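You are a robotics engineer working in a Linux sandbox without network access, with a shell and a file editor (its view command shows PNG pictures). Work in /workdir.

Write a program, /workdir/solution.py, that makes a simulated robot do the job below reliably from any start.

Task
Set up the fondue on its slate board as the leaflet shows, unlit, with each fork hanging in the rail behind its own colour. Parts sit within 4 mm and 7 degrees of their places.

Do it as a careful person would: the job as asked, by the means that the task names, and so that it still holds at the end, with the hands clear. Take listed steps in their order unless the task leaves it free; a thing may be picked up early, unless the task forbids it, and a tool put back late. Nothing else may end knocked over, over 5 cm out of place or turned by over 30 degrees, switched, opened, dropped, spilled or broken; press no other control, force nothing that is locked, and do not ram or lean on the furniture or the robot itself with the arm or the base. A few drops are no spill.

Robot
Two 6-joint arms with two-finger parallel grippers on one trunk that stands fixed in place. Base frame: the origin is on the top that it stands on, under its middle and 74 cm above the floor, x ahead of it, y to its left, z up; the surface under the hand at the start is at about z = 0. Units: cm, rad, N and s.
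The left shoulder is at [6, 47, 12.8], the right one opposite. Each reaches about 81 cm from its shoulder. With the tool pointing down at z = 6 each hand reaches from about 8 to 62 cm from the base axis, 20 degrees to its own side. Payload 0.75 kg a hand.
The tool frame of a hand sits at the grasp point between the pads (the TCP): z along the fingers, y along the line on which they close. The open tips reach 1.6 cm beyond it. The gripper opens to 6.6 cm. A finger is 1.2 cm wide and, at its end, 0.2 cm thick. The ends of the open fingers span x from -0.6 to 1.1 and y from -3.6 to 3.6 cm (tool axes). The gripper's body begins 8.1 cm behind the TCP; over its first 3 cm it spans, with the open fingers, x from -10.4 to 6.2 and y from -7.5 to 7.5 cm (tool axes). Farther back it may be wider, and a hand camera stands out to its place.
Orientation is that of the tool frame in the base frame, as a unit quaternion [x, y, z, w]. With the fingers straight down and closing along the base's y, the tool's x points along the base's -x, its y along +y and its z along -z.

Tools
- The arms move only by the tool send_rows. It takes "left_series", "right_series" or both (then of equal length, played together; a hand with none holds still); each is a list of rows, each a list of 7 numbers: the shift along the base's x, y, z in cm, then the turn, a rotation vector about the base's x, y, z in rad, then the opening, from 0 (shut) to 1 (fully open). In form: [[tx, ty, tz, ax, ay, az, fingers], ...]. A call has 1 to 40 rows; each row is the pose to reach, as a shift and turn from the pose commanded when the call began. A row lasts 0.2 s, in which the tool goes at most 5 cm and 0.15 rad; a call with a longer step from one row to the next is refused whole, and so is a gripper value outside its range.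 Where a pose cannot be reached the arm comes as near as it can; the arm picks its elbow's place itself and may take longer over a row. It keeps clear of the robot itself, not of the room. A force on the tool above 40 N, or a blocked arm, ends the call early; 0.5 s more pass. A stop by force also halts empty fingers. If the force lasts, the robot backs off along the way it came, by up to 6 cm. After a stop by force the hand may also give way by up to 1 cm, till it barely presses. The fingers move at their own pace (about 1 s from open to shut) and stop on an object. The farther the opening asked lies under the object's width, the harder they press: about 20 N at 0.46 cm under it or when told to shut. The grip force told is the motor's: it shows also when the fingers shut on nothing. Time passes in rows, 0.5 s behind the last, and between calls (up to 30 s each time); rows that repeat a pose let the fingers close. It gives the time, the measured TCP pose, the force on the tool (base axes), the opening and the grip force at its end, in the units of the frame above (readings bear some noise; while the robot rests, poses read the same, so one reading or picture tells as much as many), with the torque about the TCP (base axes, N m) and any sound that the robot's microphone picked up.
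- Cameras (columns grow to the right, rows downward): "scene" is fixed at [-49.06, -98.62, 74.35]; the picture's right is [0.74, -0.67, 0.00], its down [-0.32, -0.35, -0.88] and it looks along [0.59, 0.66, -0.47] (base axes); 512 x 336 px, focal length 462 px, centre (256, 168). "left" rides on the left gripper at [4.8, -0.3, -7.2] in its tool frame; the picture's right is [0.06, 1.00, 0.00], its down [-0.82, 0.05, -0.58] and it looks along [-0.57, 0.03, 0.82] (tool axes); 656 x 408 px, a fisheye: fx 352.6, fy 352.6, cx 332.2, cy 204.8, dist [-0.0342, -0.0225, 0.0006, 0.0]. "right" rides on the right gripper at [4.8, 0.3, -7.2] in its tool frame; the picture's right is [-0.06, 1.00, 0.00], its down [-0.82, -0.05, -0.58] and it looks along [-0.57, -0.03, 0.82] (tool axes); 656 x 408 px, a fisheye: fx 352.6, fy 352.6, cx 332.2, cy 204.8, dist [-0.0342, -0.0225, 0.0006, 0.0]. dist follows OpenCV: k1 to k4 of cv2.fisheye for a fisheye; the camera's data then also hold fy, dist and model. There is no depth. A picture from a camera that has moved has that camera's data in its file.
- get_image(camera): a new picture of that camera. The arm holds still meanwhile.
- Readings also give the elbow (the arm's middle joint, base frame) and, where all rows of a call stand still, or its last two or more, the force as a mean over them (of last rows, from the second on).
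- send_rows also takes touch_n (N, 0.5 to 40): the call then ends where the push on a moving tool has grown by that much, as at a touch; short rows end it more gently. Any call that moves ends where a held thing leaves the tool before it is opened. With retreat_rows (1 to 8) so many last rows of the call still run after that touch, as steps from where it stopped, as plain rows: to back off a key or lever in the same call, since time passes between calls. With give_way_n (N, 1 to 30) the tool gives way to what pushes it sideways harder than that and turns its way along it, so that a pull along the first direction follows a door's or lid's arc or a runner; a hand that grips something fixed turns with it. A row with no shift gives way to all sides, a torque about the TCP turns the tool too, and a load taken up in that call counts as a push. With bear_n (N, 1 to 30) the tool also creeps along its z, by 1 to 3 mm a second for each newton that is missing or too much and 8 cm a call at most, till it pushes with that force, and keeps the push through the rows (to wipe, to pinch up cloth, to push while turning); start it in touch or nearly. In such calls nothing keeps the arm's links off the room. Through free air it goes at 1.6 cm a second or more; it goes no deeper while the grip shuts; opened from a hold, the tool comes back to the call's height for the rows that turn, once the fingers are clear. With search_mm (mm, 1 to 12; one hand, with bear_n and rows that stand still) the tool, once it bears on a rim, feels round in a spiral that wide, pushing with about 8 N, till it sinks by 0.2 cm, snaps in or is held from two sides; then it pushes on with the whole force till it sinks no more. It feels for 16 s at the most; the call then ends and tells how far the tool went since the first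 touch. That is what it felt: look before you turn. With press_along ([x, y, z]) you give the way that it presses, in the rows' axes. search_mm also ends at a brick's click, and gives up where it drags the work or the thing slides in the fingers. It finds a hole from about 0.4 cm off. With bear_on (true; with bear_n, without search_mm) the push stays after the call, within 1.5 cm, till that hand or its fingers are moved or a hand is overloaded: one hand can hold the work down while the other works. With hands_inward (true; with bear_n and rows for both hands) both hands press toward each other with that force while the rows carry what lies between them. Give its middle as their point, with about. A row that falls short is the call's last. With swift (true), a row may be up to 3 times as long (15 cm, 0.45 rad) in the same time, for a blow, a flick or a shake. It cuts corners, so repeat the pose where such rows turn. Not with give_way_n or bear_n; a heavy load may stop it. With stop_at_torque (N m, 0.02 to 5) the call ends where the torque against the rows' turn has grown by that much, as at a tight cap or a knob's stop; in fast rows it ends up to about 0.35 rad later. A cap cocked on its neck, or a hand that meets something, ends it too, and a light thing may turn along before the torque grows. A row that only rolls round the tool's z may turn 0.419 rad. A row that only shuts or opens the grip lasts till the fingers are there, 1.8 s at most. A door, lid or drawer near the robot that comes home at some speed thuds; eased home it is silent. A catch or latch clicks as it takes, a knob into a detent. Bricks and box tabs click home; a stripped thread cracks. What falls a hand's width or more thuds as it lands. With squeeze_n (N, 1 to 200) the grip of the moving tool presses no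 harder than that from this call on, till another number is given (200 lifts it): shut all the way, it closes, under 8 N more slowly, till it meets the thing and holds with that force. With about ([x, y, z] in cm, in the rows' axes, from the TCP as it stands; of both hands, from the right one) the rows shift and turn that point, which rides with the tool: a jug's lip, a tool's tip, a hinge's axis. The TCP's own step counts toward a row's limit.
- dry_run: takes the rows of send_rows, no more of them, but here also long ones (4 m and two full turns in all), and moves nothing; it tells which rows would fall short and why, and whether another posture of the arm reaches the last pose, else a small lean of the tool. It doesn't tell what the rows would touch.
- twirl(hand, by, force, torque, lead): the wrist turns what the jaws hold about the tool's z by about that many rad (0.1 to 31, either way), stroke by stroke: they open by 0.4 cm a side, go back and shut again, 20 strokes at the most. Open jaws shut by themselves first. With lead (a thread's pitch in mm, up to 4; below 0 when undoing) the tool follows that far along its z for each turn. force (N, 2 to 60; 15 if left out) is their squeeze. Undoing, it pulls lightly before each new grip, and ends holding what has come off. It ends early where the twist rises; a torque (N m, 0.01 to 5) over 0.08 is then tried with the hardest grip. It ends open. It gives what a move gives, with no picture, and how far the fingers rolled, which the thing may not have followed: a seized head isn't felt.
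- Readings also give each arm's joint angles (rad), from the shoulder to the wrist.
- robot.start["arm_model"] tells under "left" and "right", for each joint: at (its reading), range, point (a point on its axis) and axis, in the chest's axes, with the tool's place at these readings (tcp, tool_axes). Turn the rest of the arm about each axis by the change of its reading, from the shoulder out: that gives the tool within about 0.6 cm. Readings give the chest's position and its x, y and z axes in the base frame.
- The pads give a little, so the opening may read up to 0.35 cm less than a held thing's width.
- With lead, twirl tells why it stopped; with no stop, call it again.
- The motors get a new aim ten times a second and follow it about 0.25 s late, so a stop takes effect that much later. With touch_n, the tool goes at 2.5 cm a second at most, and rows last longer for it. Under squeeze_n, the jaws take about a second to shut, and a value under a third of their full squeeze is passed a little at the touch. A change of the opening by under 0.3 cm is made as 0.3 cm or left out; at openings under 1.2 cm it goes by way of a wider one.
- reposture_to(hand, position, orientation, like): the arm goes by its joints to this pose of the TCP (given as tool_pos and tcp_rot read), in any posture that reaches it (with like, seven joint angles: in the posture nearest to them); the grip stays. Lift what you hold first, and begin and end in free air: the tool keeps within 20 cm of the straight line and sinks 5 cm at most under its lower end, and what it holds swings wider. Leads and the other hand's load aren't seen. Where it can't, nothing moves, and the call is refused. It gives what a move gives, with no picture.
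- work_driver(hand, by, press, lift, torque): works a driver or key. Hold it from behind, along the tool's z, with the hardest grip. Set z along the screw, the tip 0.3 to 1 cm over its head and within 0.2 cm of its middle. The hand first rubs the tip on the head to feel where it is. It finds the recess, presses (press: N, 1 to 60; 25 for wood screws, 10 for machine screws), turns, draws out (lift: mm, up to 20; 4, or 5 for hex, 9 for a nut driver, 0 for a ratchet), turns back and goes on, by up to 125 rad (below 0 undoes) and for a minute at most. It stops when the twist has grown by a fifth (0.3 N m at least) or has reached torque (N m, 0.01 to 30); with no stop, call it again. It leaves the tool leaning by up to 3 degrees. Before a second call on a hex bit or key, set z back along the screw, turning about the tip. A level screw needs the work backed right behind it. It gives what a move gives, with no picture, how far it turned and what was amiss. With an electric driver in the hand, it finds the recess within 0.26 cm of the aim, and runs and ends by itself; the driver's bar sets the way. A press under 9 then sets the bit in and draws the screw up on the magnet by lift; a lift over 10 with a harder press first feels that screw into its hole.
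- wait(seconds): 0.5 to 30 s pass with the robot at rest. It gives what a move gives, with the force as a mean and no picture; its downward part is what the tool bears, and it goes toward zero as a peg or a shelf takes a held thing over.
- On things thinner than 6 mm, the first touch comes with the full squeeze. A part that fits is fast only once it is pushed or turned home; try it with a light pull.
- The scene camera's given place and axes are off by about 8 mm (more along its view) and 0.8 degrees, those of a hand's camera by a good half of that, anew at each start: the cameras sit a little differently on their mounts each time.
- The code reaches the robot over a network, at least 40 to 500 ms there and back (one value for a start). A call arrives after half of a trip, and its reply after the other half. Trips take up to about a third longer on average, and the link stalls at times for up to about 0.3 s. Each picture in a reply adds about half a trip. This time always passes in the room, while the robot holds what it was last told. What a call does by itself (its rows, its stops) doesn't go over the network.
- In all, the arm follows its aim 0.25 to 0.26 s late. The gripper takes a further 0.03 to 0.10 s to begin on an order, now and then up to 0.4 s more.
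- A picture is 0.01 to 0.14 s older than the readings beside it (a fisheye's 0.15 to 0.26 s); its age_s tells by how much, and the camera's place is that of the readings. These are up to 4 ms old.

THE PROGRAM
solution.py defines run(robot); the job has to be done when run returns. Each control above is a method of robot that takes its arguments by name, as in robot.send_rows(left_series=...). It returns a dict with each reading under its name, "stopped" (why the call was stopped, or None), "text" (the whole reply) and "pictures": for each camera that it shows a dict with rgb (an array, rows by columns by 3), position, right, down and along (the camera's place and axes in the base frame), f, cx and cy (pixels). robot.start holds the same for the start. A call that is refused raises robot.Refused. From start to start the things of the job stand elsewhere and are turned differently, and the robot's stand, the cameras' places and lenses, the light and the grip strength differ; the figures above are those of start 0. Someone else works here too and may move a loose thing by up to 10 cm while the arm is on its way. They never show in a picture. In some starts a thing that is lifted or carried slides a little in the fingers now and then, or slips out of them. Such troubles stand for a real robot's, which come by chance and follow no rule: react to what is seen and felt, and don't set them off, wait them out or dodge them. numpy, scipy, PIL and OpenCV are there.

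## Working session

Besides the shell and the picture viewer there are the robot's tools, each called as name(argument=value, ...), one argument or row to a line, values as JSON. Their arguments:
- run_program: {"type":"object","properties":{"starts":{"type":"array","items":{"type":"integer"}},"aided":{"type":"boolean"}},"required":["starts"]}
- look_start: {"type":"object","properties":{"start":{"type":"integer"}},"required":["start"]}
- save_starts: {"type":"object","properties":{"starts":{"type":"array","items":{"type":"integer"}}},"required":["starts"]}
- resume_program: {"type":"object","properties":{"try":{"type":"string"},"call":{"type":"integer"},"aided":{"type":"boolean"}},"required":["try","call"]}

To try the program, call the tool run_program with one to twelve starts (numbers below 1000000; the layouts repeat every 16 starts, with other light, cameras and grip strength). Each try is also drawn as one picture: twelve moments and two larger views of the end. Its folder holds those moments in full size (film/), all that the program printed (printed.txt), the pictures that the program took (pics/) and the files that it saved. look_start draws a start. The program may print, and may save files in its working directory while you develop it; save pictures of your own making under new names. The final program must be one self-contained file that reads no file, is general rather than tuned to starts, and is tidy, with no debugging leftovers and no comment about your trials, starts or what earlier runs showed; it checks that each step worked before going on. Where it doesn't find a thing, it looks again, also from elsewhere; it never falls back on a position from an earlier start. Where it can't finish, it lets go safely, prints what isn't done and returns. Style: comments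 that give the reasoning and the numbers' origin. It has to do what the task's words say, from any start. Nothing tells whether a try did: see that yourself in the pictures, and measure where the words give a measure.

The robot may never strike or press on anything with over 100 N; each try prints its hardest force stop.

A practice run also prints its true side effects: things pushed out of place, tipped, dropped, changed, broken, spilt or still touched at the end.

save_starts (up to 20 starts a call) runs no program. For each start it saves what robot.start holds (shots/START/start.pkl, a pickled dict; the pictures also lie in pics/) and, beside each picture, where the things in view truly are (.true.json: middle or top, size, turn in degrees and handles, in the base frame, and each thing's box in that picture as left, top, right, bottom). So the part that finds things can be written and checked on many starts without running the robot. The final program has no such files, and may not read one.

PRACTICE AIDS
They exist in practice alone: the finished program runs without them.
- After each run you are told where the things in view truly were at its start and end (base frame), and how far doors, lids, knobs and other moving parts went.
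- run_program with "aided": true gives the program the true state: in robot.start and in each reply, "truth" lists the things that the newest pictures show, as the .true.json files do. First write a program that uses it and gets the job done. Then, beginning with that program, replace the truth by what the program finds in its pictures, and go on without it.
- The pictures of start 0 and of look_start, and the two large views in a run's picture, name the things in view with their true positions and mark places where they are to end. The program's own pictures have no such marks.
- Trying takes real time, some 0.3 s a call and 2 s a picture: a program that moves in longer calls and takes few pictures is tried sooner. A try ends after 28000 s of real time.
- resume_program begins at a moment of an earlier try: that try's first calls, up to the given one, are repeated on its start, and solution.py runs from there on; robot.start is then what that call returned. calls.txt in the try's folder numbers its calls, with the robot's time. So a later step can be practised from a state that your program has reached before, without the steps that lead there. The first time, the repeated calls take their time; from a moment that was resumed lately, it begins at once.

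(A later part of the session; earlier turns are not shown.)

```bash
cd /workdir && cat src/10_geometry.py src/20_vision.py
```

```text
"""Set up the fondue on its slate board, in the order that the leaflet shows.

The leaflet's steps: the six forks into the rail, the burner holder into the ring, the fuel tin
into the holder, the flame regulator onto the tin (handle to the front), the stand into the three
sockets, the pot onto the stand (lugs along the rail), the splash guard onto the pot.

The seats leave about 1 mm of play, while the arms' readings are off by degrees. So the program
first calibrates both arms on the board, then finds every part by fitting its outline to pictures,
measures it once more in the hand, and steers it home in small steps against the joints' friction.

Units are cm and rad. A pose is a 4 x 4 matrix. "World" is the base frame with the table at z = 0.
"""
import collections
import copy
import itertools

import cv2
import numpy as np
from scipy.optimize import least_squares
from scipy.spatial.transform import Rotation

PI = np.pi
UP = np.array([0.0, 0.0, 1.0])
CHANCE = np.random.default_rng(0)


class Trouble(Exception):
    """A step did not work; the caller looks again and tries anew."""


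# ---------------------------------------------------------------------------------------------
# Poses
# ---------------------------------------------------------------------------------------------

def unit(v):
    v = np.asarray(v, float)
    return v / (np.linalg.norm(v, axis=-1, keepdims=True) + 1e-12)


def dot(a, b):
    return np.einsum("...i,...i", a, b)


def wrap(angle, period=2 * PI):
    return (angle + period / 2) % period - period / 2


def shift(x=0.0, y=0.0, z=0.0):
    """A pure translation; arrays give a stack of poses."""
    pose = np.zeros(np.broadcast(x, y, z).shape + (4, 4)) + np.eye(4)
    pose[..., 0, 3], pose[..., 1, 3], pose[..., 2, 3] = x, y, z
    return pose


def turn(axis, angle):
    """A turn about the axis "x", "y" or "z"; an array of angles gives a stack of poses."""
    i, j = {"x": (1, 2), "y": (2, 0), "z": (0, 1)}[axis]
    pose = np.zeros(np.shape(angle) + (4, 4)) + np.eye(4)
    pose[..., i, i] = pose[..., j, j] = np.cos(angle)
    pose[..., j, i] = np.sin(angle)
    pose[..., i, j] = -np.sin(angle)
    return pose


def to_pose(step):
    """The pose of a rotation vector and a shift (six numbers, or a stack of them)."""
    step = np.array(step, float)
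    pose = shift(step[..., 3], step[..., 4], step[..., 5])
    pose[..., :3, :3] = Rotation.from_rotvec(step[..., :3]).as_matrix()
    return pose


def to_step(pose):
    return np.concatenate([Rotation.from_matrix(pose[..., :3, :3]).as_rotvec(), pose[..., :3, 3]], -1)


def inv(pose):
    return np.linalg.inv(pose)


def apply(pose, points):
    """Points (n x 3) carried by a pose, or by each of a stack of poses."""
    return np.asarray(points, float) @ np.swapaxes(pose[..., :3, :3], -1, -2) + pose[..., None, :3, 3]


def point(pose, p):
    return pose[..., :3, :3] @ np.asarray(p, float) + pose[..., :3, 3]


def heading(pose):
    return np.arctan2(pose[..., 1, 0], pose[..., 0, 0])


def lean(pose):
    return np.arccos(np.clip(pose[..., 2, 2], -1, 1))


def upright(pose):
    return shift(*pose[:3, 3]) @ turn("z", heading(pose))


def swivelled(pose, angle):
    """A pose turned about the vertical through its origin."""
    return shift(*pose[:3, 3]) @ turn("z", angle) @ shift(*-pose[:3, 3]) @ pose


def grid(*axes):
    return np.stack(np.meshgrid(*axes, indexing="ij"), -1).reshape(-1, len(axes))


def span(half, step):
    """Evenly spaced values from -half to half that include 0."""
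    n = int(half / step + 0.5)
    return np.arange(-n, n + 1) * step


def aimed(azimuth, tilt):
    """A tool that points down, leaning by tilt toward azimuth; it closes across that direction
    and has its camera on the rear (lower) side."""
    return turn("z", azimuth) @ turn("y", PI - np.asarray(tilt))


# ---------------------------------------------------------------------------------------------
# Kinematics. The lengths are those between the joint axes of robot.start["arm_model"].
# ---------------------------------------------------------------------------------------------

UPPER_ARM, FOREARM, HAND = 30.585, 30.0, 19.97
ELBOW_CRANK = 0.196  # the elbow sits this far ahead of the shoulder's reading

# The model's ranges less a reserve for fine corrections. The elbow is also kept 0.35 rad from
# straight and the wrist 0.2 rad, where small steps of the tool would ask for large ones of a joint.
JOINT_LOW = np.array([-2.9, -1.7, ELBOW_CRANK + 0.35, -2.9, 0.2, -2.9])
JOINT_HIGH = np.array([2.9, 1.16, 3.0, 2.9, 2.1, 2.9])


class Chain:
    """One arm's joints. The left arm mirrors the right in the sense of its three rolling joints."""

    def __init__(self, shoulder, sense, zero):
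        self.shoulder, self.sense, self.zero = shoulder, sense, zero

    def frames(self, q):
        """Poses at the elbow, the wrist and the TCP, for one set of readings or a stack."""
        q = np.moveaxis(q + self.zero, -1, 0)
        elbow = (shift(*self.shoulder) @ turn("z", self.sense * q[0]) @ turn("y", q[1] + ELBOW_CRANK)
                 @ shift(z=UPPER_ARM))
        wrist = elbow @ turn("y", q[2] - ELBOW_CRANK) @ shift(z=FOREARM)
        tool = (wrist @ turn("z", self.sense * q[3]) @ turn("y", q[4]) @ turn("z", self.sense * q[5])
                @ shift(z=HAND))
        return elbow, wrist, tool

    def tool(self, q):
        return self.frames(q)[2]

    def joints(self, pose):
        """The readings that give a pose, elbow up; out of reach the elbow comes out straight."""
        x, y, z = np.moveaxis(point(pose, (0, 0, -HAND)) - self.shoulder, -1, 0)
        pan = np.arctan2(y, x)
        cos = np.clip((x * x + y * y + z * z - UPPER_ARM ** 2 - FOREARM ** 2) / (2 * UPPER_ARM * FOREARM), -1, 1)
        bend = np.arccos(cos)
        lift = np.arctan2(np.hypot(x, y), z) - np.arctan2(FOREARM * np.sin(bend), UPPER_ARM + FOREARM * cos)
        m = turn("y", -lift - bend) @ turn("z", -pan) @ pose
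        q = [self.sense * pan, lift - ELBOW_CRANK, bend + ELBOW_CRANK,
             self.sense * np.arctan2(m[..., 1, 2], m[..., 0, 2]), lean(m),
             self.sense * np.arctan2(m[..., 2, 1], -m[..., 2, 0])]
        return np.stack(q, -1) - self.zero


def joint_room(q):
    """How far the tightest joint is from its limit; below 0 the posture is out of bounds."""
    return np.minimum(q - JOINT_LOW, JOINT_HIGH - q).min(-1)


def effort(a, b):
    """About how far the hand moves between two postures: each joint's turn times its usual lever."""
    return np.linalg.norm((a - b) * (50, 50, 40, 20, 20, 12), axis=-1)


# ---------------------------------------------------------------------------------------------
# Solids, for keeping clear. Moving things are sets of balls: rows of x, y, z, radius.
# ---------------------------------------------------------------------------------------------

class Solid:
    """A box between two corners, or (with inner and outer radius) a tube about the z axis."""

    def __init__(self, low, high, radii=None, pose=np.eye(4)):
        self.low, self.high, self.radii, self.pose = np.array(low, float), np.array(high, float), radii, pose

    def at(self, pose):
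        return Solid(self.low, self.high, self.radii, pose @ self.pose)

    def distance(self, points):
        p = (points - self.pose[:3, 3]) @ self.pose[:3, :3]
        out = np.maximum(self.low - p, p - self.high)
        if self.radii:
            r = np.hypot(p[..., 0], p[..., 1])
            out = np.stack([np.maximum(self.radii[0] - r, r - self.radii[1]), out[..., 2]], -1)
        return np.linalg.norm(np.maximum(out, 0), axis=-1) + np.minimum(out.max(-1), 0)


def tube(outer, bottom, top, inner=-99.0, x=0.0, y=0.0):
    return Solid((0, 0, bottom), (0, 0, top), (inner, outer), shift(x, y))


def carry(pose, balls):
    centres = apply(pose, balls[:, :3])
    return np.concatenate([centres, np.broadcast_to(balls[:, 3:], centres.shape[:-1] + (1,))], -1)


def ring_of_balls(radius, z, size, count=12):
    a = np.arange(count) * 2 * PI / count
    return np.c_[radius * np.cos(a), radius * np.sin(a), np.full(count, z), np.full(count, size)]


def gap(balls, solids):
    """The least distance between a set of balls (or each set of a stack) and the solids."""
    least = np.full(balls.shape[:-2], 99.0)
    for solid in solids:
        least = np.minimum(least, (solid.distance(balls[..., :3]) - balls[..., 3]).min(-1))
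    return least


def gap_between(balls, others):
    apart = np.linalg.norm(balls[..., :, None, :3] - others[..., None, :, :3], axis=-1)
    return (apart - balls[..., :, None, 3] - others[..., None, :, 3]).min((-1, -2))


# ---------------------------------------------------------------------------------------------
# Pictures, and fitting outlines to them
#
# An outline is an array with one row per sample: its place (3), its direction (3), the contrast
# expected across it (3) and a weight. Seen from the eye, the thing lies to the left of the
# direction. A contrast is a difference of log colours, inside less outside, so exposure and
# colour cast drop out; all zeros stand for "any edge", as on steel, which mirrors the room.
# ---------------------------------------------------------------------------------------------

BLACK_LEVEL = 12.0  # added before taking logs, so that grain in the dark does not count as edges
LENS_RIM = 350      # px from the centre; beyond it the fisheye's corners are black
WORK_AREA = ((-4, 82), (-72, 72))  # x and y of the table as far as the arms reach
CELL = 0.25                        # of the pictures that are laid flat on it


class View:
    """A hand camera's picture, with the pose that it was taken from."""

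    def __init__(self, picture, arm):
        self.rgb, self.fields = picture["rgb"].astype(np.float32), {}
        self.focal = np.array([picture["f"], picture["fy"]])
        self.centre = np.array([picture["cx"], picture["cy"]])
        self.dist = picture["dist"]
        self.arm, self.q, self.opening = arm, arm.q, arm.opening
        self.other_arm = np.vstack([arm.other.balls(arm.other.q, loaded=False), arm.other.upper_balls(arm.other.q)])
        self.place(arm.camera(self.q))

    def place(self, pose):
        """Set the camera's pose, and note for each pixel how far it sees before a hand is in the way."""
        self.pose, self.eye = pose, pose[:3, 3]
        self.free = np.zeros(self.rgb.shape[:2], np.float32)
        cv2.circle(self.free, tuple(int(c) for c in self.centre), LENS_RIM, 999.0, -1)
        balls = carry(inv(pose), self.other_arm)
        ranges = np.linalg.norm(balls[:, :3], axis=1)
        for i in np.argsort(-ranges):
            if balls[i, 2] > 0:
                u, v = self.lens(balls[i, :3])
                cv2.circle(self.free, (int(u), int(v)), int(self.focal[0] * balls[i, 3] / ranges[i]), ranges[i], -1)
        for side in (1, -1):
            corners = apply(inv(self.arm.mount), (FINGER_HULL + (0, self.opening / 2, 0)) * (1, side, 1))
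            between = np.linspace(corners[:, None], corners[None], 5).reshape(-1, 3)
            hull = cv2.convexHull(self.lens(between).astype(np.int32))
            cv2.fillPoly(self.free, [hull], 0.0)
            cv2.polylines(self.free, [hull], True, 0.0, 9)

    def of_tool(self, rgb):
        """The same camera in the tool's frame, with its own fingers in sight."""
        view = copy.copy(self)
        view.rgb, view.fields = rgb, {}
        view.place(self.arm.mount)
        view.free[:] = 999.0
        return view

    def bulge(self, angle):
        a = angle * angle
        return 1 + a * (self.dist[0] + a * (self.dist[1] + a * (self.dist[2] + a * self.dist[3])))

    def lens(self, p):
        """Pixels of points in the camera's frame (OpenCV's fisheye model)."""
        r = np.hypot(p[..., 0], p[..., 1]) + 1e-12
        angle = np.minimum(np.arctan2(r, p[..., 2]), 1.5)
        return self.centre + self.focal * p[..., :2] * (angle * self.bulge(angle) / r)[..., None]

    def pixels(self, points):
        return self.lens((points - self.eye) @ self.pose[:3, :3])

    def sees(self, points, pixels=None, border=3):
        pixels = self.pixels(points) if pixels is None else pixels
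        limit = np.array(self.free.shape[::-1]) - 1 - border
        u, v = np.moveaxis(np.clip(pixels, 0, limit).astype(int), -1, 0)
        inside = ((pixels > border) & (pixels < limit)).all(-1)
        return inside & (self.free[v, u] > np.linalg.norm(points - self.eye, axis=-1))

    def colours(self, points):
        """Log colours at a two-dimensional array of points, and which of them are in sight."""
        pixels = self.pixels(points).astype(np.float32)
        rgb = cv2.remap(self.rgb, pixels[..., 0], pixels[..., 1], cv2.INTER_LINEAR, borderMode=cv2.BORDER_REPLICATE)
        return np.log(rgb + BLACK_LEVEL), self.sees(points, pixels)

    def slopes(self, blur):
        if blur not in self.fields:
            self.fields[blur] = slopes(np.log(self.rgb + BLACK_LEVEL), blur)
        return self.fields[blur]

    def grain(self):
        """How the edges near each pixel run, as a complex number: twice their angle, and their strength (0 to 1)."""
        slope = np.moveaxis(self.slopes(1.0), -2, -1) @ np.complex64((1j, -1))
        grain = (slope ** 2).sum(-1) / ((abs(slope) ** 2).sum(-1) + 0.2 ** 2)
        return cv2.GaussianBlur(grain.real, (0, 0), 2) + 1j * cv2.GaussianBlur(grain.imag, (0, 0), 2)

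    def trace(self, outline, pose):
        """An outline's pixels, outward normals and visibility, at a pose or a stack of poses."""
        points = apply(pose, outline[:, :3])
        pixels = self.pixels(points)
        along = unit(self.pixels(apply(pose, outline[:, :3] + 0.01 * outline[:, 3:6])) - pixels)
        return pixels, along[..., ::-1] * (-1, 1), self.sees(points, pixels)

    def edges_near(self, pixels, normals, contrast, reach):
        """The four best edges along each normal: their offsets (px) and strengths (0 to 1)."""
        steps = span(reach + 2, 0.5)
        profile = 0
        for aside in (-0.8, 0.0, 0.8):
            at = pixels[:, None] + normals[:, None] * steps[:, None] + aside * normals[:, None, ::-1] * (1, -1)
            at = at.astype(np.float32)
            profile = profile + cv2.remap(self.rgb, at[..., 0], at[..., 1], cv2.INTER_LINEAR,
                                          borderMode=cv2.BORDER_REPLICATE) / 3
        profile = cv2.GaussianBlur(profile, (5, 1), 0.9)
        # Dividing by the local level works like a log, but does not pull the edge to its dark side.
        drop = (profile[:, :-4] - profile[:, 4:]) / (cv2.blur(profile, (21, 1))[:, 2:-2] + BLACK_LEVEL)
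        reply = edge_reply(drop, contrast[:, None])
        a, b, c = reply[:, :-2], reply[:, 1:-1], reply[:, 2:]
        peaks = np.where((b > a) & (b >= c), b, 0)
        offsets = steps[3:-3] + 0.5 * np.clip((a - c) / (2 * (a - 2 * b + c) - 1e-9), -0.5, 0.5)
        best = np.argsort(-peaks, 1)[:, :4]
        peaks = np.take_along_axis(peaks, best, 1)
        return np.take_along_axis(offsets, best, 1), peaks ** 2 / (peaks ** 2 + 1)


def edge_reply(drop, contrast):
    """How well a drop of log colour matches the expected contrast; 1 is a faint but sure edge."""
    size = np.linalg.norm(contrast, axis=-1).astype(drop.dtype)
    tint_only = (size > 0) & (abs(contrast.sum(-1)) < 1e-6)  # then brightness, which the background sets, counts little
    drop = drop - (tint_only * dot(drop, np.full(3, 0.28, drop.dtype)))[..., None]
    whole = np.sqrt(dot(drop, drop)) + 1e-6
    matching = np.maximum(dot(drop, unit(contrast).astype(drop.dtype)), 0) ** 2 / whole
    return np.where(size > 0, matching / np.clip(0.3 * size, 0.05, 0.35), whole / 0.25)


def slopes(log_colours, blur):
    """Both gradients of a picture, scaled so that a sharp step gives its own height."""
    soft = cv2.GaussianBlur(log_colours, (0, 0), blur)
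    return np.stack([cv2.Sobel(soft, -1, 1, 0), cv2.Sobel(soft, -1, 0, 1)], -2) * np.float32(2.5 * blur / 8)


def scores(shape, poses, views, blur=2.0):
    """How well the outline lies on the pictures' edges (0 to 1), for each of a stack of poses.
    The poses must be so much alike that the same edges face the eye."""
    score = np.zeros(len(poses))
    for view in views:
        outline = shape(point(inv(poses[len(poses) // 2]), view.eye))
        outline = outline[::1 + len(outline) // 130]
        field = view.slopes(blur)
        for i in range(0, len(poses), 1000):
            pixels, normals, seen = view.trace(outline, poses[i:i + 1000])
            u, v = np.moveaxis((pixels * seen[..., None] + 0.5).astype(int), -1, 0)
            reply = edge_reply(-(field[v, u] * normals[..., None]).sum(-2), outline[:, 6:9])
            score[i:i + 1000] += np.where(seen, np.tanh(reply / 2), 0.25) @ outline[:, 9] / (outline[:, 9].sum() + 1)
    return score / len(views)


def best_of(shape, poses, views, blur=2.0):
    return poses[np.argmax(scores(shape, poses, views, blur))]


def best_turn(shape, pose, views, half):
    """The best turn of a pose about its own axis. Each is judged alone, as other edges face the eye."""
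    return max(pose @ turn("z", span(half, 0.05)), key=lambda turned: scores(shape, turned[None], views)[0])


def flat_slopes(views, level):
    """The pictures laid flat at one height and blended, as gradients over the work area.
    Near and steep views count most; edges at other heights do not line up, and fade."""
    xs, ys = (np.arange(*limits, CELL) for limits in WORK_AREA)
    field, total = np.zeros((len(xs), len(ys), 2, 3), np.float32), np.zeros((len(xs), len(ys)), np.float32)
    for view in views:
        height = view.eye[2] - level
        rows, columns = (np.flatnonzero(abs(axis - c) < 1.6 * height) for axis, c in zip((xs, ys), view.eye))
        if min(len(rows), len(columns)) > 8:
            points = grid(xs[rows], ys[columns], [level]).reshape(len(rows), len(columns), 3)
            colours, seen = view.colours(points)
            weight = cv2.erode(seen.astype(np.uint8), np.ones((5, 5))) * (30 * height / ((points - view.eye) ** 2).sum(-1)) ** 3
            field[np.ix_(rows, columns)] += slopes(colours, 1.0) * weight[..., None, None]
            total[np.ix_(rows, columns)] += weight
    window = np.ix_(total.any(1), total.any(0))
    return xs[total.any(1)], ys[total.any(0)], (field / (total + 1e-12)[..., None, None])[window], total[window] > 0


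def spot(shape, lying, level, headings, flat, count=3):
    """Likely poses of a shape anywhere on the table, given how it lies (its pose at the origin).
    Its edges at that level are slid over the flat picture in every heading."""
    xs, ys, field, seen = flat
    if not seen.any():
        return []
    outline = shape(point(inv(lying), (0.01, 0.01, 500)))
    places, along = apply(lying, outline[:, :3]), outline[:, 3:6] @ lying[:3, :3].T
    chosen = np.flatnonzero((abs(places[:, 2] - level) < 0.65) & (abs(along[:, 2]) < 0.5) & outline[:, 6:9].any(1))
    chosen = chosen[::1 + len(chosen) // 80]
    pad, replies = int(np.hypot(*places[chosen, :2].T).max() / CELL) + 2, {}
    energy = (field ** 2).sum((-1, -2)) + np.float32(1e-6)
    best, best_heading = np.zeros(seen.shape, np.float32), np.zeros(seen.shape)
    for angle in headings:
        total = np.zeros_like(best)
        for i, (u, v, _) in zip(chosen, np.rint(apply(turn("z", angle), places[chosen]) / CELL).astype(int) + pad):
            way = int(np.rint((angle + np.arctan2(along[i, 1], along[i, 0])) * 8 / PI)) % 16 * PI / 8
            key = (way, *outline[i, 6:9])
            if key not in replies:
                drop = field[..., 0, :] * np.float32(np.cos(way)) - field[..., 1, :] * np.float32(np.sin(way))
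                reply = np.tanh(edge_reply(drop, outline[i, 6:9]) / 2) * dot(drop, drop) / energy  # if it runs this way
                replies[key] = np.pad(np.where(seen, reply, 0.1).astype(np.float32), pad)
            total += replies[key][u:u + len(xs), v:v + len(ys)]
        best_heading[total > best] = angle
        best = np.maximum(best, total)
    peaks = np.argwhere((best == cv2.dilate(best, np.ones((13, 13)))) & (best > 0.15 * len(chosen)))
    peaks = sorted(map(tuple, peaks), key=lambda p: -best[p])[:count]
    return [shift(xs[i], ys[j]) @ turn("z", best_heading[i, j]) @ lying for i, j in peaks]


def spot_rim(views, radius, place, solids, count):
    """Likely poses of a circular edge that lies anyhow within 9 cm of a place. Each free cell of space is
    rated as a piece of edge in each direction, and the circle is slid through the ratings in every attitude."""
    cell = 0.35
    axes = (*(c + span(9 + radius, cell) for c in place[:2]), np.arange(-radius, 16 + radius, cell))
    size, pad = np.array([len(axis) for axis in axes]), int(round(radius / cell))
    cells = grid(*axes)
    free = np.concatenate([gap(np.pad(some, ((0, 0), (0, 1)))[:, None], solids) > 0.2 for some in np.array_split(cells, 20)])
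    sights, ratings, found = [], {}, []
    for view in views:
        pixels = view.pixels(cells[free])
        seen = view.sees(cells[free], pixels)
        u, v = (pixels * seen[:, None] + 0.5).astype(int).T
        moves = [(view.pixels(cells[free] + axis / 10) - pixels) @ (1, 1j) for axis in np.eye(3)]
        sights.append((seen * view.grain()[v, u], np.array(moves, np.complex64)))

    def rating(way):
        if way not in ratings:
            ratings[way] = np.zeros(len(cells), np.float32)
            for grain, moves in sights:
                along = (np.float32(way) @ moves) ** 2
                ratings[way][free] += np.maximum((grain * along.conj()).real, 0) / (abs(along) + 1e-6)
        return ratings[way].reshape(size)

    step = 0.55 / radius
    for tilt in np.arange(0, PI / 2 + step / 2, step):
        for attitude in turn("z", np.arange(0, 2 * PI, step / (np.sin(tilt) + 1e-6))) @ turn("x", tilt):
            total = np.zeros(size - 2 * pad, np.float32)
            for sample in attitude @ turn("z", np.arange(32) * PI / 16):
                way, corner = np.rint(2.2 * sample[:3, 1]), np.rint(sample[:3, 0] * radius / cell).astype(int) + pad
                total += rating(max(tuple(way), tuple(-way)))[tuple(map(slice, corner, corner + total.shape))]
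            middle = [axis[i + pad] for axis, i in zip(axes, np.unravel_index(total.argmax(), total.shape))]
            found.append((total.max(), shift(*middle) @ attitude))
    poses = []
    for _, pose in sorted(found, key=lambda rated: -rated[0]):
        if all(np.linalg.norm((pose - other)[:3, 2:] * (radius, 1)) > 1.2 for other in poses) and len(poses) < count:
            poses.append(pose)
    return poses


class Fit:
    """Fits a shape's pose to pictures, starting from a guess.

    The doubt gives the guess's standard deviations: three turns and three shifts in the world's
    axes. Every sample weighs the edges near it by their distance, ever more strictly, so hidden
    stretches and stray edges drop out. Results: pose, count (samples in sight), match (the share
    of them that lie on an edge) and information (the inverse covariance that the pictures give).
    """

    STAGES = ((8, 4.0, 2.0), (5, 2.0, 1.0), (4, 1.0, 0.7))  # reach, first and last tolerance (px)
    DISCORD = 1.0  # px by which each of several pictures may be off against the others

    def __init__(self, shape, guess, views, doubt):
        self.pose, self.count, self.match, self.information = guess, 0, 0.0, np.zeros((6, 6))
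        scaled = np.kron(np.eye(2), guess[:3, :3]) / np.array(doubt)[:, None]
        prior = np.eye(6 + 2 * len(views)) / (self.DISCORD if len(views) > 1 else 1e-3) ** 2
        prior[:6, :6] = scaled.T @ scaled
        step = np.zeros(len(prior))  # of the pose, and each picture's offset
        for reach, first, last in self.STAGES:
            rows = [row for row in (self.measure(shape, views, i, reach) for i in range(len(views))) if row]
            if not rows:
                self.count, self.match = 0, 0.0
                return
            slope, offsets, strength, weight = (np.concatenate(column) for column in zip(*rows))
            pull = prior[:, :6] @ to_step(inv(guess) @ self.pose)
            for tolerance in np.geomspace(first, last, 8):
                share = strength * np.exp(-0.5 * ((offsets - (slope @ step)[:, None]) / tolerance) ** 2)
                share /= share.sum(1, keepdims=True) + 0.15
                trust = weight / (4 * tolerance ** 2)  # neighbouring samples err alike; about four count as one
                information = (slope.T * share.sum(1) * trust) @ slope
                step = np.linalg.solve(information + prior, slope.T @ ((share * offsets).sum(1) * trust) - pull)
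            self.pose, self.information = self.pose @ to_pose(step[:6]), information[:6, :6]
            self.count, self.match = len(share), np.average(share.sum(1) > 0.4, weights=weight)
            step[:6] = 0

    def measure(self, shape, views, index, reach):
        """For each sample in one picture: how it moves with the unknowns, and the edges near it."""
        view = views[index]
        outline = shape(point(inv(self.pose), view.eye))
        pixels, normals, seen = view.trace(outline, self.pose)
        if seen.sum() < 4:
            return None
        outline, pixels, normals = outline[seen], pixels[seen], normals[seen]
        nudged = view.pixels(apply(self.pose @ to_pose(np.eye(6) * 1e-5), outline[:, :3]))
        slope = np.c_[dot(nudged - pixels, normals).T / 1e-5, np.kron(np.eye(len(views))[index], normals)]
        offsets, strength = view.edges_near(pixels, normals, outline[:, 6:9], reach)
        # Nearer than 18 cm a pixel is finer than the shapes are true (0.5 mm), so it counts for less.
        scale = np.minimum(np.linalg.norm(apply(self.pose, outline[:, :3]) - view.eye, axis=1, keepdims=True) / 18, 1)
        return slope * scale, offsets * scale, strength, outline[:, 9]
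```

```bash
cd /workdir && cat src/30_shapes.py src/35_things.py
```

```text
# ---------------------------------------------------------------------------------------------
# The shapes. Sizes and colours are measured from calibrated close-up pictures of the set.
# A shape is a function that gives the outline seen from an eye (a point in the thing's frame).
# ---------------------------------------------------------------------------------------------

PAINT = {name: np.log(np.array(rgb) + BLACK_LEVEL) for name, rgb in dict(
    table=(112, 134, 124), slate=(72, 78, 98), black=(12, 13, 17), wood=(215, 185, 140),
    steel=(175, 178, 185), gel=(135, 210, 255), red=(205, 60, 65), yellow=(230, 205, 70),
    green=(65, 160, 85), blue=(55, 105, 210), white=(235, 238, 245), purple=(140, 70, 200)).items()}
ANY = np.zeros(3)
DARK = -np.ones(3)


def against(inside, outside):
    return PAINT[inside] - PAINT[outside]


def tint(log_colour):
    return log_colour - log_colour.mean(-1, keepdims=True)


def line(a, b, count, contrast, weight=1.0):
    a, b = np.array(a, float), np.array(b, float)
    places = a + (b - a) * (np.arange(count)[:, None] + 0.5) / count
    return np.hstack([places, np.tile([*unit(b - a), *contrast, weight], (count, 1))])


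def arc(radius, z, count, contrast, x=0.0, y=0.0, start=0.0, end=2 * PI, weight=1.0):
    a = start + (end - start) * (np.arange(count) + 0.5) / count
    rows = np.tile([x, y, z, 0.0, 0.0, 0.0, *contrast, weight], (count, 1))
    rows[:, [0, 1, 3, 4]] += np.stack([radius * np.cos(a), radius * np.sin(a), -np.sin(a), np.cos(a)], 1)
    return rows


def grazing(eye, radius, x=0.0, y=0.0):
    """The two bearings at which sight lines graze an upright cylinder."""
    toward = np.arctan2(eye[1] - y, eye[0] - x)
    half = np.arccos(min(radius / (np.hypot(eye[0] - x, eye[1] - y) + 1e-9), 1.0))
    return toward - half, toward + half


def drum_ends(eye, radius, bottom, top, count, contrast, x=0.0, y=0.0):
    """An upright cylinder's near foot and far top."""
    a, b = grazing(eye, radius, x, y)
    near = int(round(count * (b - a) / (2 * PI)))
    return np.vstack([arc(radius, bottom, near, contrast, x, y, a, b),
                      arc(radius, top, count - near, contrast, x, y, b, a + 2 * PI)])


def drum_sides(eye, radius, bottom, top, count, contrast, x=0.0, y=0.0):
    a, b = grazing(eye, radius, x, y)
    left, right = ((x + radius * np.cos(c), y + radius * np.sin(c)) for c in (a, b))
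    return np.vstack([line((*right, bottom), (*right, top), count, contrast, b - a > 1),
                      line((*left, top), (*left, bottom), count, contrast, b - a > 1)])


def crossing(outline, eye, z, x=0.0, y=0.0):
    """How far from (x, y) each sample's sight line passes through the height z."""
    p = outline[:, :3]
    p = p + (eye - p) * ((z - p[:, 2]) / (eye[2] - p[:, 2] + 1e-9))[:, None]
    return np.hypot(p[:, 0] - x, p[:, 1] - y)


def bore(eye, radius, bottom, top, count, contrast, x=0.0, y=0.0):
    """The edge of what shows through a round opening."""
    upper, lower = (arc(radius, z, count, contrast, x, y) for z in (top, bottom))
    return np.vstack([upper[crossing(upper, eye, bottom, x, y) < radius],
                      lower[crossing(lower, eye, top, x, y) < radius]])


def block(eye, low, high, contrast, spacing=0.35, rounding=0.1, weight=1.0):
    """A box's silhouette: the edges between a face that shows and one that does not."""
    middle, half = np.add(low, high) / 2, np.subtract(high, low) / 2 - rounding
    pieces = [np.zeros((0, 10))]
    faces = [(normal, (eye - middle) @ normal > abs(half @ normal)) for normal in np.vstack([np.eye(3), -np.eye(3)])]
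    for (front, shows), (side, side_shows) in itertools.product(faces, faces):
        if shows and not side_shows and front @ side == 0:
            along, centre = np.cross(front, side), middle + (front + side) * half
            centre = centre + rounding * unit(np.cross(along, eye - centre))
            count = max(2, int(2 * abs(half @ along) / spacing))
            pieces.append(line(centre - along * half, centre + along * half, count, contrast, weight))
    return np.vstack(pieces)


def behind_box(outline, eye, low, high):
    p = outline[:, :3]
    a, b = ((np.array(corner) - p) / (eye - p + 1e-9) for corner in (low, high))
    return np.maximum(np.minimum(a, b).max(1), 0) < np.minimum(np.maximum(a, b).min(1), 1)


def join(pieces):
    outline = np.vstack(pieces)
    return outline[outline[:, 9] > 0]


# One finger, in the tool's frame, with y counted from its gripping face.
FINGER_EDGE = np.array([(-1.13, 0.21, -2.03), (-0.14, 0.0, 1.56), (0.92, -0.02, 1.5), (1.53, 1.28, -1.47)])
FINGER_HULL = np.array([(0.92, 0, 1.5), (-0.14, 0, 1.56), (-2.1, 0.4, -5.5), (-2.2, 0.5, -8), (2.8, 1.3, -5),
                        (2.9, 1, -7), (2.3, 4.2, -4.7), (2.3, 4.2, -8), (-2, 4, -8)])


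def fingers_shape(opening):
    pieces = []
    for side in (1, -1):
        corners = ((FINGER_EDGE + (0, opening / 2, 0)) * (1, side, 1))[::-side]
        pieces += [line(a, b, n, DARK) for a, b, n in zip(corners, corners[1:], (14, 6, 14))]
    return lambda eye: join(pieces)


# The board's frame: its middle on the table, x along the rail, y toward the rail.
SLATE_TOP = 1.4
BURNER_Y = -2.2
RAIL_FRONT, RAIL_BACK, RAIL_END, RAIL_UNDERSIDE, RAIL_TOP = 6.28, 9.73, 13.85, 11.37, 12.6
HOLE_Y = 8.4
COLOURS = ("red", "yellow", "green", "blue", "white", "purple")  # the rail's marks along x
HOLE_X = dict(zip(COLOURS, np.arange(-10.0, 11.0, 4.0)))
LEGS = [(5.2 * np.cos(a), 5.2 * np.sin(a)) for a in np.radians([90, 210, 330])]  # and their sockets


def board_shape(eye):
    pieces = []
    corners = np.array([(-14.5, -10), (14.5, -10), (14.5, 10), (-14.5, 10)])
    for a, b in zip(corners, np.roll(corners, -1, 0)):
        out = unit((b - a)[::-1] * (1, -1))
        facing = (eye[:2] - a) @ out
        if facing < 0:  # the far edges are rounded off by 0.6 mm
            pieces.append(line((*a - 0.06 * out, SLATE_TOP), (*b - 0.06 * out, SLATE_TOP), 24, against("slate", "table")))
        elif facing > 0.25 * eye[2]:
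            pieces.append(line((*a, SLATE_TOP), (*b, SLATE_TOP), 24, 0.5 * against("slate", "black")))
    iron = against("black", "slate")
    pieces += [drum_ends(eye, 3.42, SLATE_TOP, 1.87, 32, iron, y=BURNER_Y),
               bore(eye, 2.99, SLATE_TOP, 1.87, 32, -iron, y=BURNER_Y)]
    pieces += [drum_ends(eye, 0.82, SLATE_TOP, 2.49, 12, iron, x, y + BURNER_Y) for x, y in LEGS]
    pieces += [drum_sides(eye, 0.44, 2.0, 11.0, 10, iron, x, 8.0) for x in (-12.8, 12.8)]
    below = join(pieces)
    return join([below[~behind_box(below, eye, (-14.2, 6.0, 11.2), (14.2, 10.0, 12.8))], rail_shape(eye)])


def rail_shape(eye):
    front, back, end, top = RAIL_FRONT, RAIL_BACK, RAIL_END, RAIL_TOP
    toward = unit(eye - (0, front, top))
    from_above, from_front = toward[2] > 0.15, toward[1] < -0.2
    wood = against("wood", "table")
    pieces = [line((end, back, top), (-end, back, top), 24, wood, from_above and eye[1] < back),
              line((end, front, top), (end, back, top), 4, wood, from_above and eye[0] < end),
              line((-end, back, top), (-end, front, top), 4, wood, from_above and eye[0] > -end)]
    for colour, x in HOLE_X.items():
        mark, a, b, rear = against(colour, "wood"), x + 1.09, x - 1.09, front + 1.215
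        pieces += [arc(0.39, top, 8, against("black", "wood"), x, HOLE_Y, weight=from_above),
                   line((a, front, top), (a, rear, top), 3, mark, from_above),
                   line((a, rear, top), (b, rear, top), 4, mark, from_above),
                   line((b, rear, top), (b, front, top), 3, mark, from_above),
                   line((a, front, RAIL_UNDERSIDE), (a, front, top), 2, mark, from_front),
                   line((b, front, top), (b, front, RAIL_UNDERSIDE), 2, mark, from_front)]
    z = RAIL_UNDERSIDE if eye[1] < front else top
    pieces += [line((x - 0.8, front, z), (x + 0.8, front, z), 3, (0.5, 0.1, -0.25)) for x in span(12, 4)]
    return join(pieces)


BOARD_SOLIDS = [Solid((-14.5, -10, 0), (14.5, 10, SLATE_TOP)),
                Solid((-RAIL_END, RAIL_FRONT, RAIL_UNDERSIDE), (RAIL_END, RAIL_BACK, RAIL_TOP)),
                tube(0.45, 0, 12, x=-12.8, y=8.0), tube(0.45, 0, 12, x=12.8, y=8.0),
                *(tube(0.8, 0, 2.5, x=x, y=y + BURNER_Y) for x, y in LEGS)]


# The parts. A part's frame has its origin in the middle of its foot, and z up its axis.

def holder_shape(eye):
    """A steel cup. From afar its thin rim blurs, and only its grey on the table's green tells it."""
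    rim = ANY if eye[2] < 100 else tint(against("steel", "table"))
    return join([arc(2.95, 2.19, 64, rim), arc(2.66, 2.07, 48, ANY), drum_sides(eye, 2.95, 0.3, 2.0, 5, ANY)])


def tin_shape(eye):
    blue = 0.6 * tint(PAINT["blue"])
    return join([arc(2.21, 3.2, 64, against("gel", "blue")), drum_ends(eye, 2.56, 0.1, 3.15, 40, blue),
                 drum_sides(eye, 2.58, 0.3, 3.0, 8, blue)])


def regulator_shape(eye):
    """A cap with a flame hole and twelve air holes; its handle points along x."""
    vents = [arc(0.18, 1.25, 4, DARK, 2.1 * np.cos(a), 2.1 * np.sin(a), weight=0.5) for a in np.arange(12) * PI / 6]
    return join([arc(2.95, 1.25, 48, ANY, start=0.2, end=2 * PI - 0.2), arc(1.22, 1.24, 28, DARK), *vents,
                 line((3.1, -0.42, 1.25), (4.9, -0.42, 1.25), 4, ANY), line((4.9, 0.42, 1.25), (3.1, 0.42, 1.25), 4, ANY),
                 block(eye, (5.05, -0.62, 0.6), (8.25, 0.62, 1.7), tint(against("wood", "table")), 0.25, 0.2)])


def stand_shape(eye):
    legs = join([drum_sides(eye, 0.4, 0.3, 6.0, 14, DARK, x, y) for x, y in LEGS]
                + [arc(0.35, 0.05, 3, DARK, x, y, *grazing(eye, 0.4, x, y)) for x, y in LEGS])
    lower, upper = crossing(legs, eye, 6.25), crossing(legs, eye, 7.0)
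    hidden = (np.maximum(lower, upper) > 4.1) & (np.minimum(lower, upper) < 6.0) & (eye[2] > 6.6)
    far, near, dark = (6.25, 7.0, DARK) if eye[2] > 6.6 else (7.0, 6.25, -DARK)  # from below, arcs run backward
    return join([drum_ends(eye, 5.89, far, near, 72, dark), bore(eye, 4.2, 6.25, 6.9, 56, -dark), legs[~hidden]])


def pot_shape(eye):
    """Red outside and pale inside; its lugs point along x. From close by, gloss pales its outer edges."""
    red = 0.6 * tint(PAINT["red"])
    outer = ANY if eye[2] < 100 else red
    lugs = join([block(eye, (a, -1.72, 5.2), (b, 1.72, 6.2), outer, 0.25, 0.25) for a, b in ((5.9, 8.8), (-8.8, -5.9))])
    lugs = lugs[(abs(lugs[:, 0]) > 6.5) & (crossing(lugs, eye, 7.1) > 6.4)]
    return join([arc(6.09, 7.1, 80, -red), drum_ends(eye, 6.36, 1.9, 7.1, 56, outer),
                 drum_sides(eye, 6.36, 2.2, 5.0, 8, outer), lugs])


def guard_shape(eye):
    """A flat ring with a collar standing on its inner edge."""
    rim = arc(6.6, 1.0, 80, ANY)
    mouth = arc(3.56, 2.2, 56, DARK)
    mouth[crossing(mouth, eye, 0.7) > 3.8, 6:9] = ANY  # there the collar's bright inside shows
    return join([rim[crossing(rim, eye, 2.2) > 4.0], mouth])


FORK_TIP, HANDLE_END = -9.9, 7.0  # a fork's origin is its handle's foot; its two tines spread along x


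def shaft_shape(eye):
    across = unit(np.cross(UP, eye))
    tines = 0.06 * across + (0.26 * np.sign(across[0]), 0, 0)
    return join([drum_sides(eye, 0.37, -0.95, -0.3, 2, ANY), drum_sides(eye, 0.15, -7.2, -1.7, 14, ANY),
                 line(tines - 9.7 * UP, tines - 8.0 * UP, 6, ANY), line(-tines - 8.0 * UP, -tines - 9.7 * UP, 6, ANY)])


def fork_shape(paint):
    return lambda eye: join([block(eye, (-0.6, -0.6, 0), (0.6, 0.6, HANDLE_END), paint, 0.25), shaft_shape(eye)])


def rest_shape(eye):
    return block(eye, (-12.2, -6.2, 0), (12.2, 6.2, 0.6), tint(against("wood", "table")), 0.7)


LEAFLET_FACE = shift(z=0.5) @ turn("x", PI / 3)  # from the middle of its lower edge, leaning back along y


def leaflet_shape(eye):
    """The sheet's edges, and those of the dark plan view that is printed on it."""
    pieces = []
    for corners, counts, contrast in (([(-21, 25), (-21, 0), (21, 0), (21, 25)], (16, 48, 16), (0.6, 0.45, 0.55)),
                                      ([(5.2, 7), (5.2, 1.4), (15, 1.4), (15, 7)], (8, 10, 8), DARK)):
        corners = apply(LEAFLET_FACE, np.c_[corners, np.zeros(4)])
        pieces += [line(a, b, n, contrast) for a, b, n in zip(corners, corners[1:], counts)]
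    return join(pieces)


# ---------------------------------------------------------------------------------------------
# The things: how each is known, how it is gripped, and where it belongs
# ---------------------------------------------------------------------------------------------

PINCH = np.array([0.39, 0.0, 1.0])  # in the tool's frame: the middle of the fingertips' last square centimetre
TIP_HALF = 0.53                     # from there to the tips' end and sides
BEARINGS = np.arange(24) * PI / 12  # from which a hand may come at a part


class Thing:
    """Level is the height of its top edges, period the turn after which it looks the same (0 if
    it is round), and patches are a paint's name with points on its top that show this paint."""

    def __init__(self, name, shape, solids, level=0.0, period=2 * PI, patches=None, least_credit=0.5):
        self.name, self.shape, self.solids = name, shape, solids
        self.level, self.period, self.patches, self.least_credit = level, period, patches, least_credit
        self.headings = np.arange(0, period, 0.08) if period else [0.0]
        self.lyings, self.niches = [np.eye(4)], []  # how it may lie anywhere, and its special places on the board
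        self.pose, self.lost, self.fallen = None, True, False  # once lost, the pose is where it was last
        self.handled, self.vain_searches = False, 0

    @property
    def given_up(self):
        return self.vain_searches == 3

    def shape_at(self, pose):
        return self.shape


class Part(Thing):
    """A thing to be put on the board. Its seat is its pose there, and depth how far it sinks into
    that seat. Grips are tool poses in its frame, each with a cost; width is what they close on."""

    keep_level = True
    heavy = False
    nose = np.eye(4)  # the end that enters the seat first
    landmark = None   # what it is aimed by instead of the board, where that is hidden
    elevation = 0.75  # from which it is best seen over its seat
    grip_step = 1     # the grips may be turned to every so many of the BEARINGS

    def __init__(self, name, shape, solids, balls, seat, depth, grips, width, opening, **looks):
        super().__init__(name, shape, solids, **looks)
        self.balls, self.seat, self.depth = np.vstack(balls), seat, depth
        (self.grips, self.grip_costs), self.width, self.opening = grips, width, opening
        self.niches = [seat]
        self.heading_doubt = 0.08 if self.period else 1e-4
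        self.alike = np.arange(0, len(BEARINGS), max(1, round(self.period / BEARINGS[1])))  # turns that change nothing
        self.failures = []  # the arm of each move that has failed with it


def round_grips(radius, lowest, sense=1):
    """Grips that close along a radius, on a wall or (radius 0) on the whole part, with the tips
    reaching down to a given height. The hand leans (in that sense) only as far as it must to reach."""
    side, tilt = grid(np.unique([-radius, radius]), np.radians(np.arange(0, 55, 6))).T
    height = lowest + TIP_HALF * (np.cos(tilt) + np.sin(tilt))
    return shift(0, side, height) @ aimed(0.0, sense * tilt) @ shift(*-PINCH), 2 * tilt ** 2


def fork_grips():
    """Grips on two faces of the square handle: best at right angles to it and low, near the fork's middle,
    with the tips 2 mm past it. Off the bare table it has to be taken less deep."""
    height, tilt, deep = grid((2.6, 4.0, 5.6), np.radians(np.arange(0, 125, 10)), (0.3, -0.1)).T
    return (shift(z=height) @ aimed(0.0, tilt) @ shift(*-PINCH) @ shift(z=deep),
            0.7 * abs(tilt - PI / 2) + 0.15 * height + 2.0 * ((deep < 0) | (tilt > 1.8)))


HANGING = {colour: shift(x, HOLE_Y, RAIL_TOP + 0.2) for colour, x in HOLE_X.items()}  # the ferrule stands 2 mm proud


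class Fork(Part):
    keep_level = False
    nose = shift(z=FORK_TIP)
    elevation = 0.55
    grip_step = len(BEARINGS) // 4

    def __init__(self, colour):
        paint = (0.6, 0.7, 1.0) if colour == "white" else 0.5 * tint(PAINT[colour])
        self.colour = colour
        super().__init__(colour + " fork", fork_shape(paint),
                         [Solid((-0.6, -0.6, 0), (0.6, 0.6, HANDLE_END)), tube(0.3, FORK_TIP, 0)],
                         [(0, 0, z, 0.7 if z > 0 else 0.4) for z in np.linspace(FORK_TIP + 0.4, HANDLE_END - 0.5, 12)],
                         HANGING[colour], -FORK_TIP - 0.2, fork_grips(), 1.2, 3.0,
                         period=PI, patches=(colour, [(0, 0, z) for z in (1, 2, 3, 4, 5, 6)]), least_credit=0.52)
        self.heading_doubt = 1e-4  # the pads square the handle better than pictures can tell
        self.headings, self.niches = np.arange(0, 2 * PI, 0.08), list(HANGING.values())
        self.lyings = [shift(z=z) @ turn("x", PI / 2) for z in (0.6, 1.8)]  # on the table, or on the rest or the slate

    def shape_at(self, pose):
        """Off the table, a white handle may show darker or lighter than the room behind it."""
        return fork_shape(ANY) if self.colour == "white" and pose[2, 3] > 5 else self.shape


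def burner(z, angle=0.0):
    return shift(0, BURNER_Y, z) @ turn("z", angle)


class Stand(Part):
    """Being top-heavy, it tends to land on its ring if it falls. No wrist turns it back in one
    move, so it is first laid on its side, on the ring's edge and two feet."""

    on_side = shift(z=3.65) @ turn("x", 1.25)

    def __init__(self):
        overturned = shift(z=7.0) @ turn("y", PI)
        (above, costs), (below, _) = round_grips(5.05, 5.6), round_grips(5.05, 0.1, -1)
        super().__init__("pot stand", stand_shape,
                         [tube(5.9, 6.25, 7.0, 4.2), *(tube(0.4, 0, 6.3, x=x, y=y) for x, y in LEGS)],
                         [ring_of_balls(5.05, 6.6, 0.9, 16), [(x, y, z, 0.5) for x, y in LEGS for z in (0.5, 2.5, 4.5)]],
                         burner(SLATE_TOP), 1.1, (np.vstack([above, overturned @ below]), np.tile(costs, 2)), 1.7, 3.8,
                         level=6.8, period=2 * PI / 3)
        self.lyings.append(overturned)


def the_parts():
    """The parts in the leaflet's order."""
    parts = [
        *map(Fork, COLOURS),
        Part("burner holder", holder_shape, [tube(2.95, 0, 2.2, 2.65)], [ring_of_balls(1.9, 1.1, 1.2, 8)],
             burner(SLATE_TOP), 0.5, round_grips(0, 0.7), 5.9, 6.6, level=2.15, period=0, least_credit=0.72),
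        Part("fuel tin", tin_shape, [tube(2.6, 0, 3.2)], [ring_of_balls(1.2, 1.6, 1.7, 6)],
             burner(1.8), 1.8, round_grips(0, 2.1), 5.1, 6.6, level=3.2, period=0, patches=("gel", ring_of_balls(1.2, 3.2, 0)[:, :3])),
        Part("flame regulator", regulator_shape, [tube(2.95, 0, 1.25), Solid((2.9, -0.62, 0.6), (8.25, 0.62, 1.7))],
             [ring_of_balls(2.3, 0.6, 0.75), [(x, 0, 1.1, 0.75) for x in (4, 5.8, 7.6)]],
             burner(4.1, -PI / 2), 0.9, round_grips(0, 0.25), 5.9, 6.6, level=1.25, least_credit=0.65),
        Stand(),
        Part("fondue pot", pot_shape, [tube(6.35, 1.5, 7.1, 6.08), tube(6.2, 1.3, 2), tube(4.2, 0, 2), Solid((6.2, -1.72, 5.2), (8.8, 1.72, 6.2)),
                                       Solid((-8.8, -1.72, 5.2), (-6.2, 1.72, 6.2))],
             [ring_of_balls(5.2, 6.0, 1.3, 14), ring_of_balls(5.2, 2.8, 1.3, 14), ring_of_balls(3.2, 1.0, 1.0, 8),
              [(x, y, 5.7, 1.0) for x in (-8, 8) for y in (-1, 1)]],
             burner(7.7), 0.7, round_grips(6.22, 4.7), 0.27, 3.0, level=7.1, period=PI),
        Part("splash guard", guard_shape, [tube(6.6, 0.6, 1.0, 3.56), tube(3.9, 0.7, 2.2, 3.56)],
             [ring_of_balls(5.9, 0.7, 0.75, 20)],
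             burner(14.1), 0.7, round_grips(3.73, 1.2), 0.33, 2.8, level=1.6, period=0, least_credit=0.65),
    ]
    pot, guard = parts[-2:]
    pot.heavy, pot.elevation = True, 1.15  # its lugs only stand out from above
    guard.landmark = pot
    return parts
```

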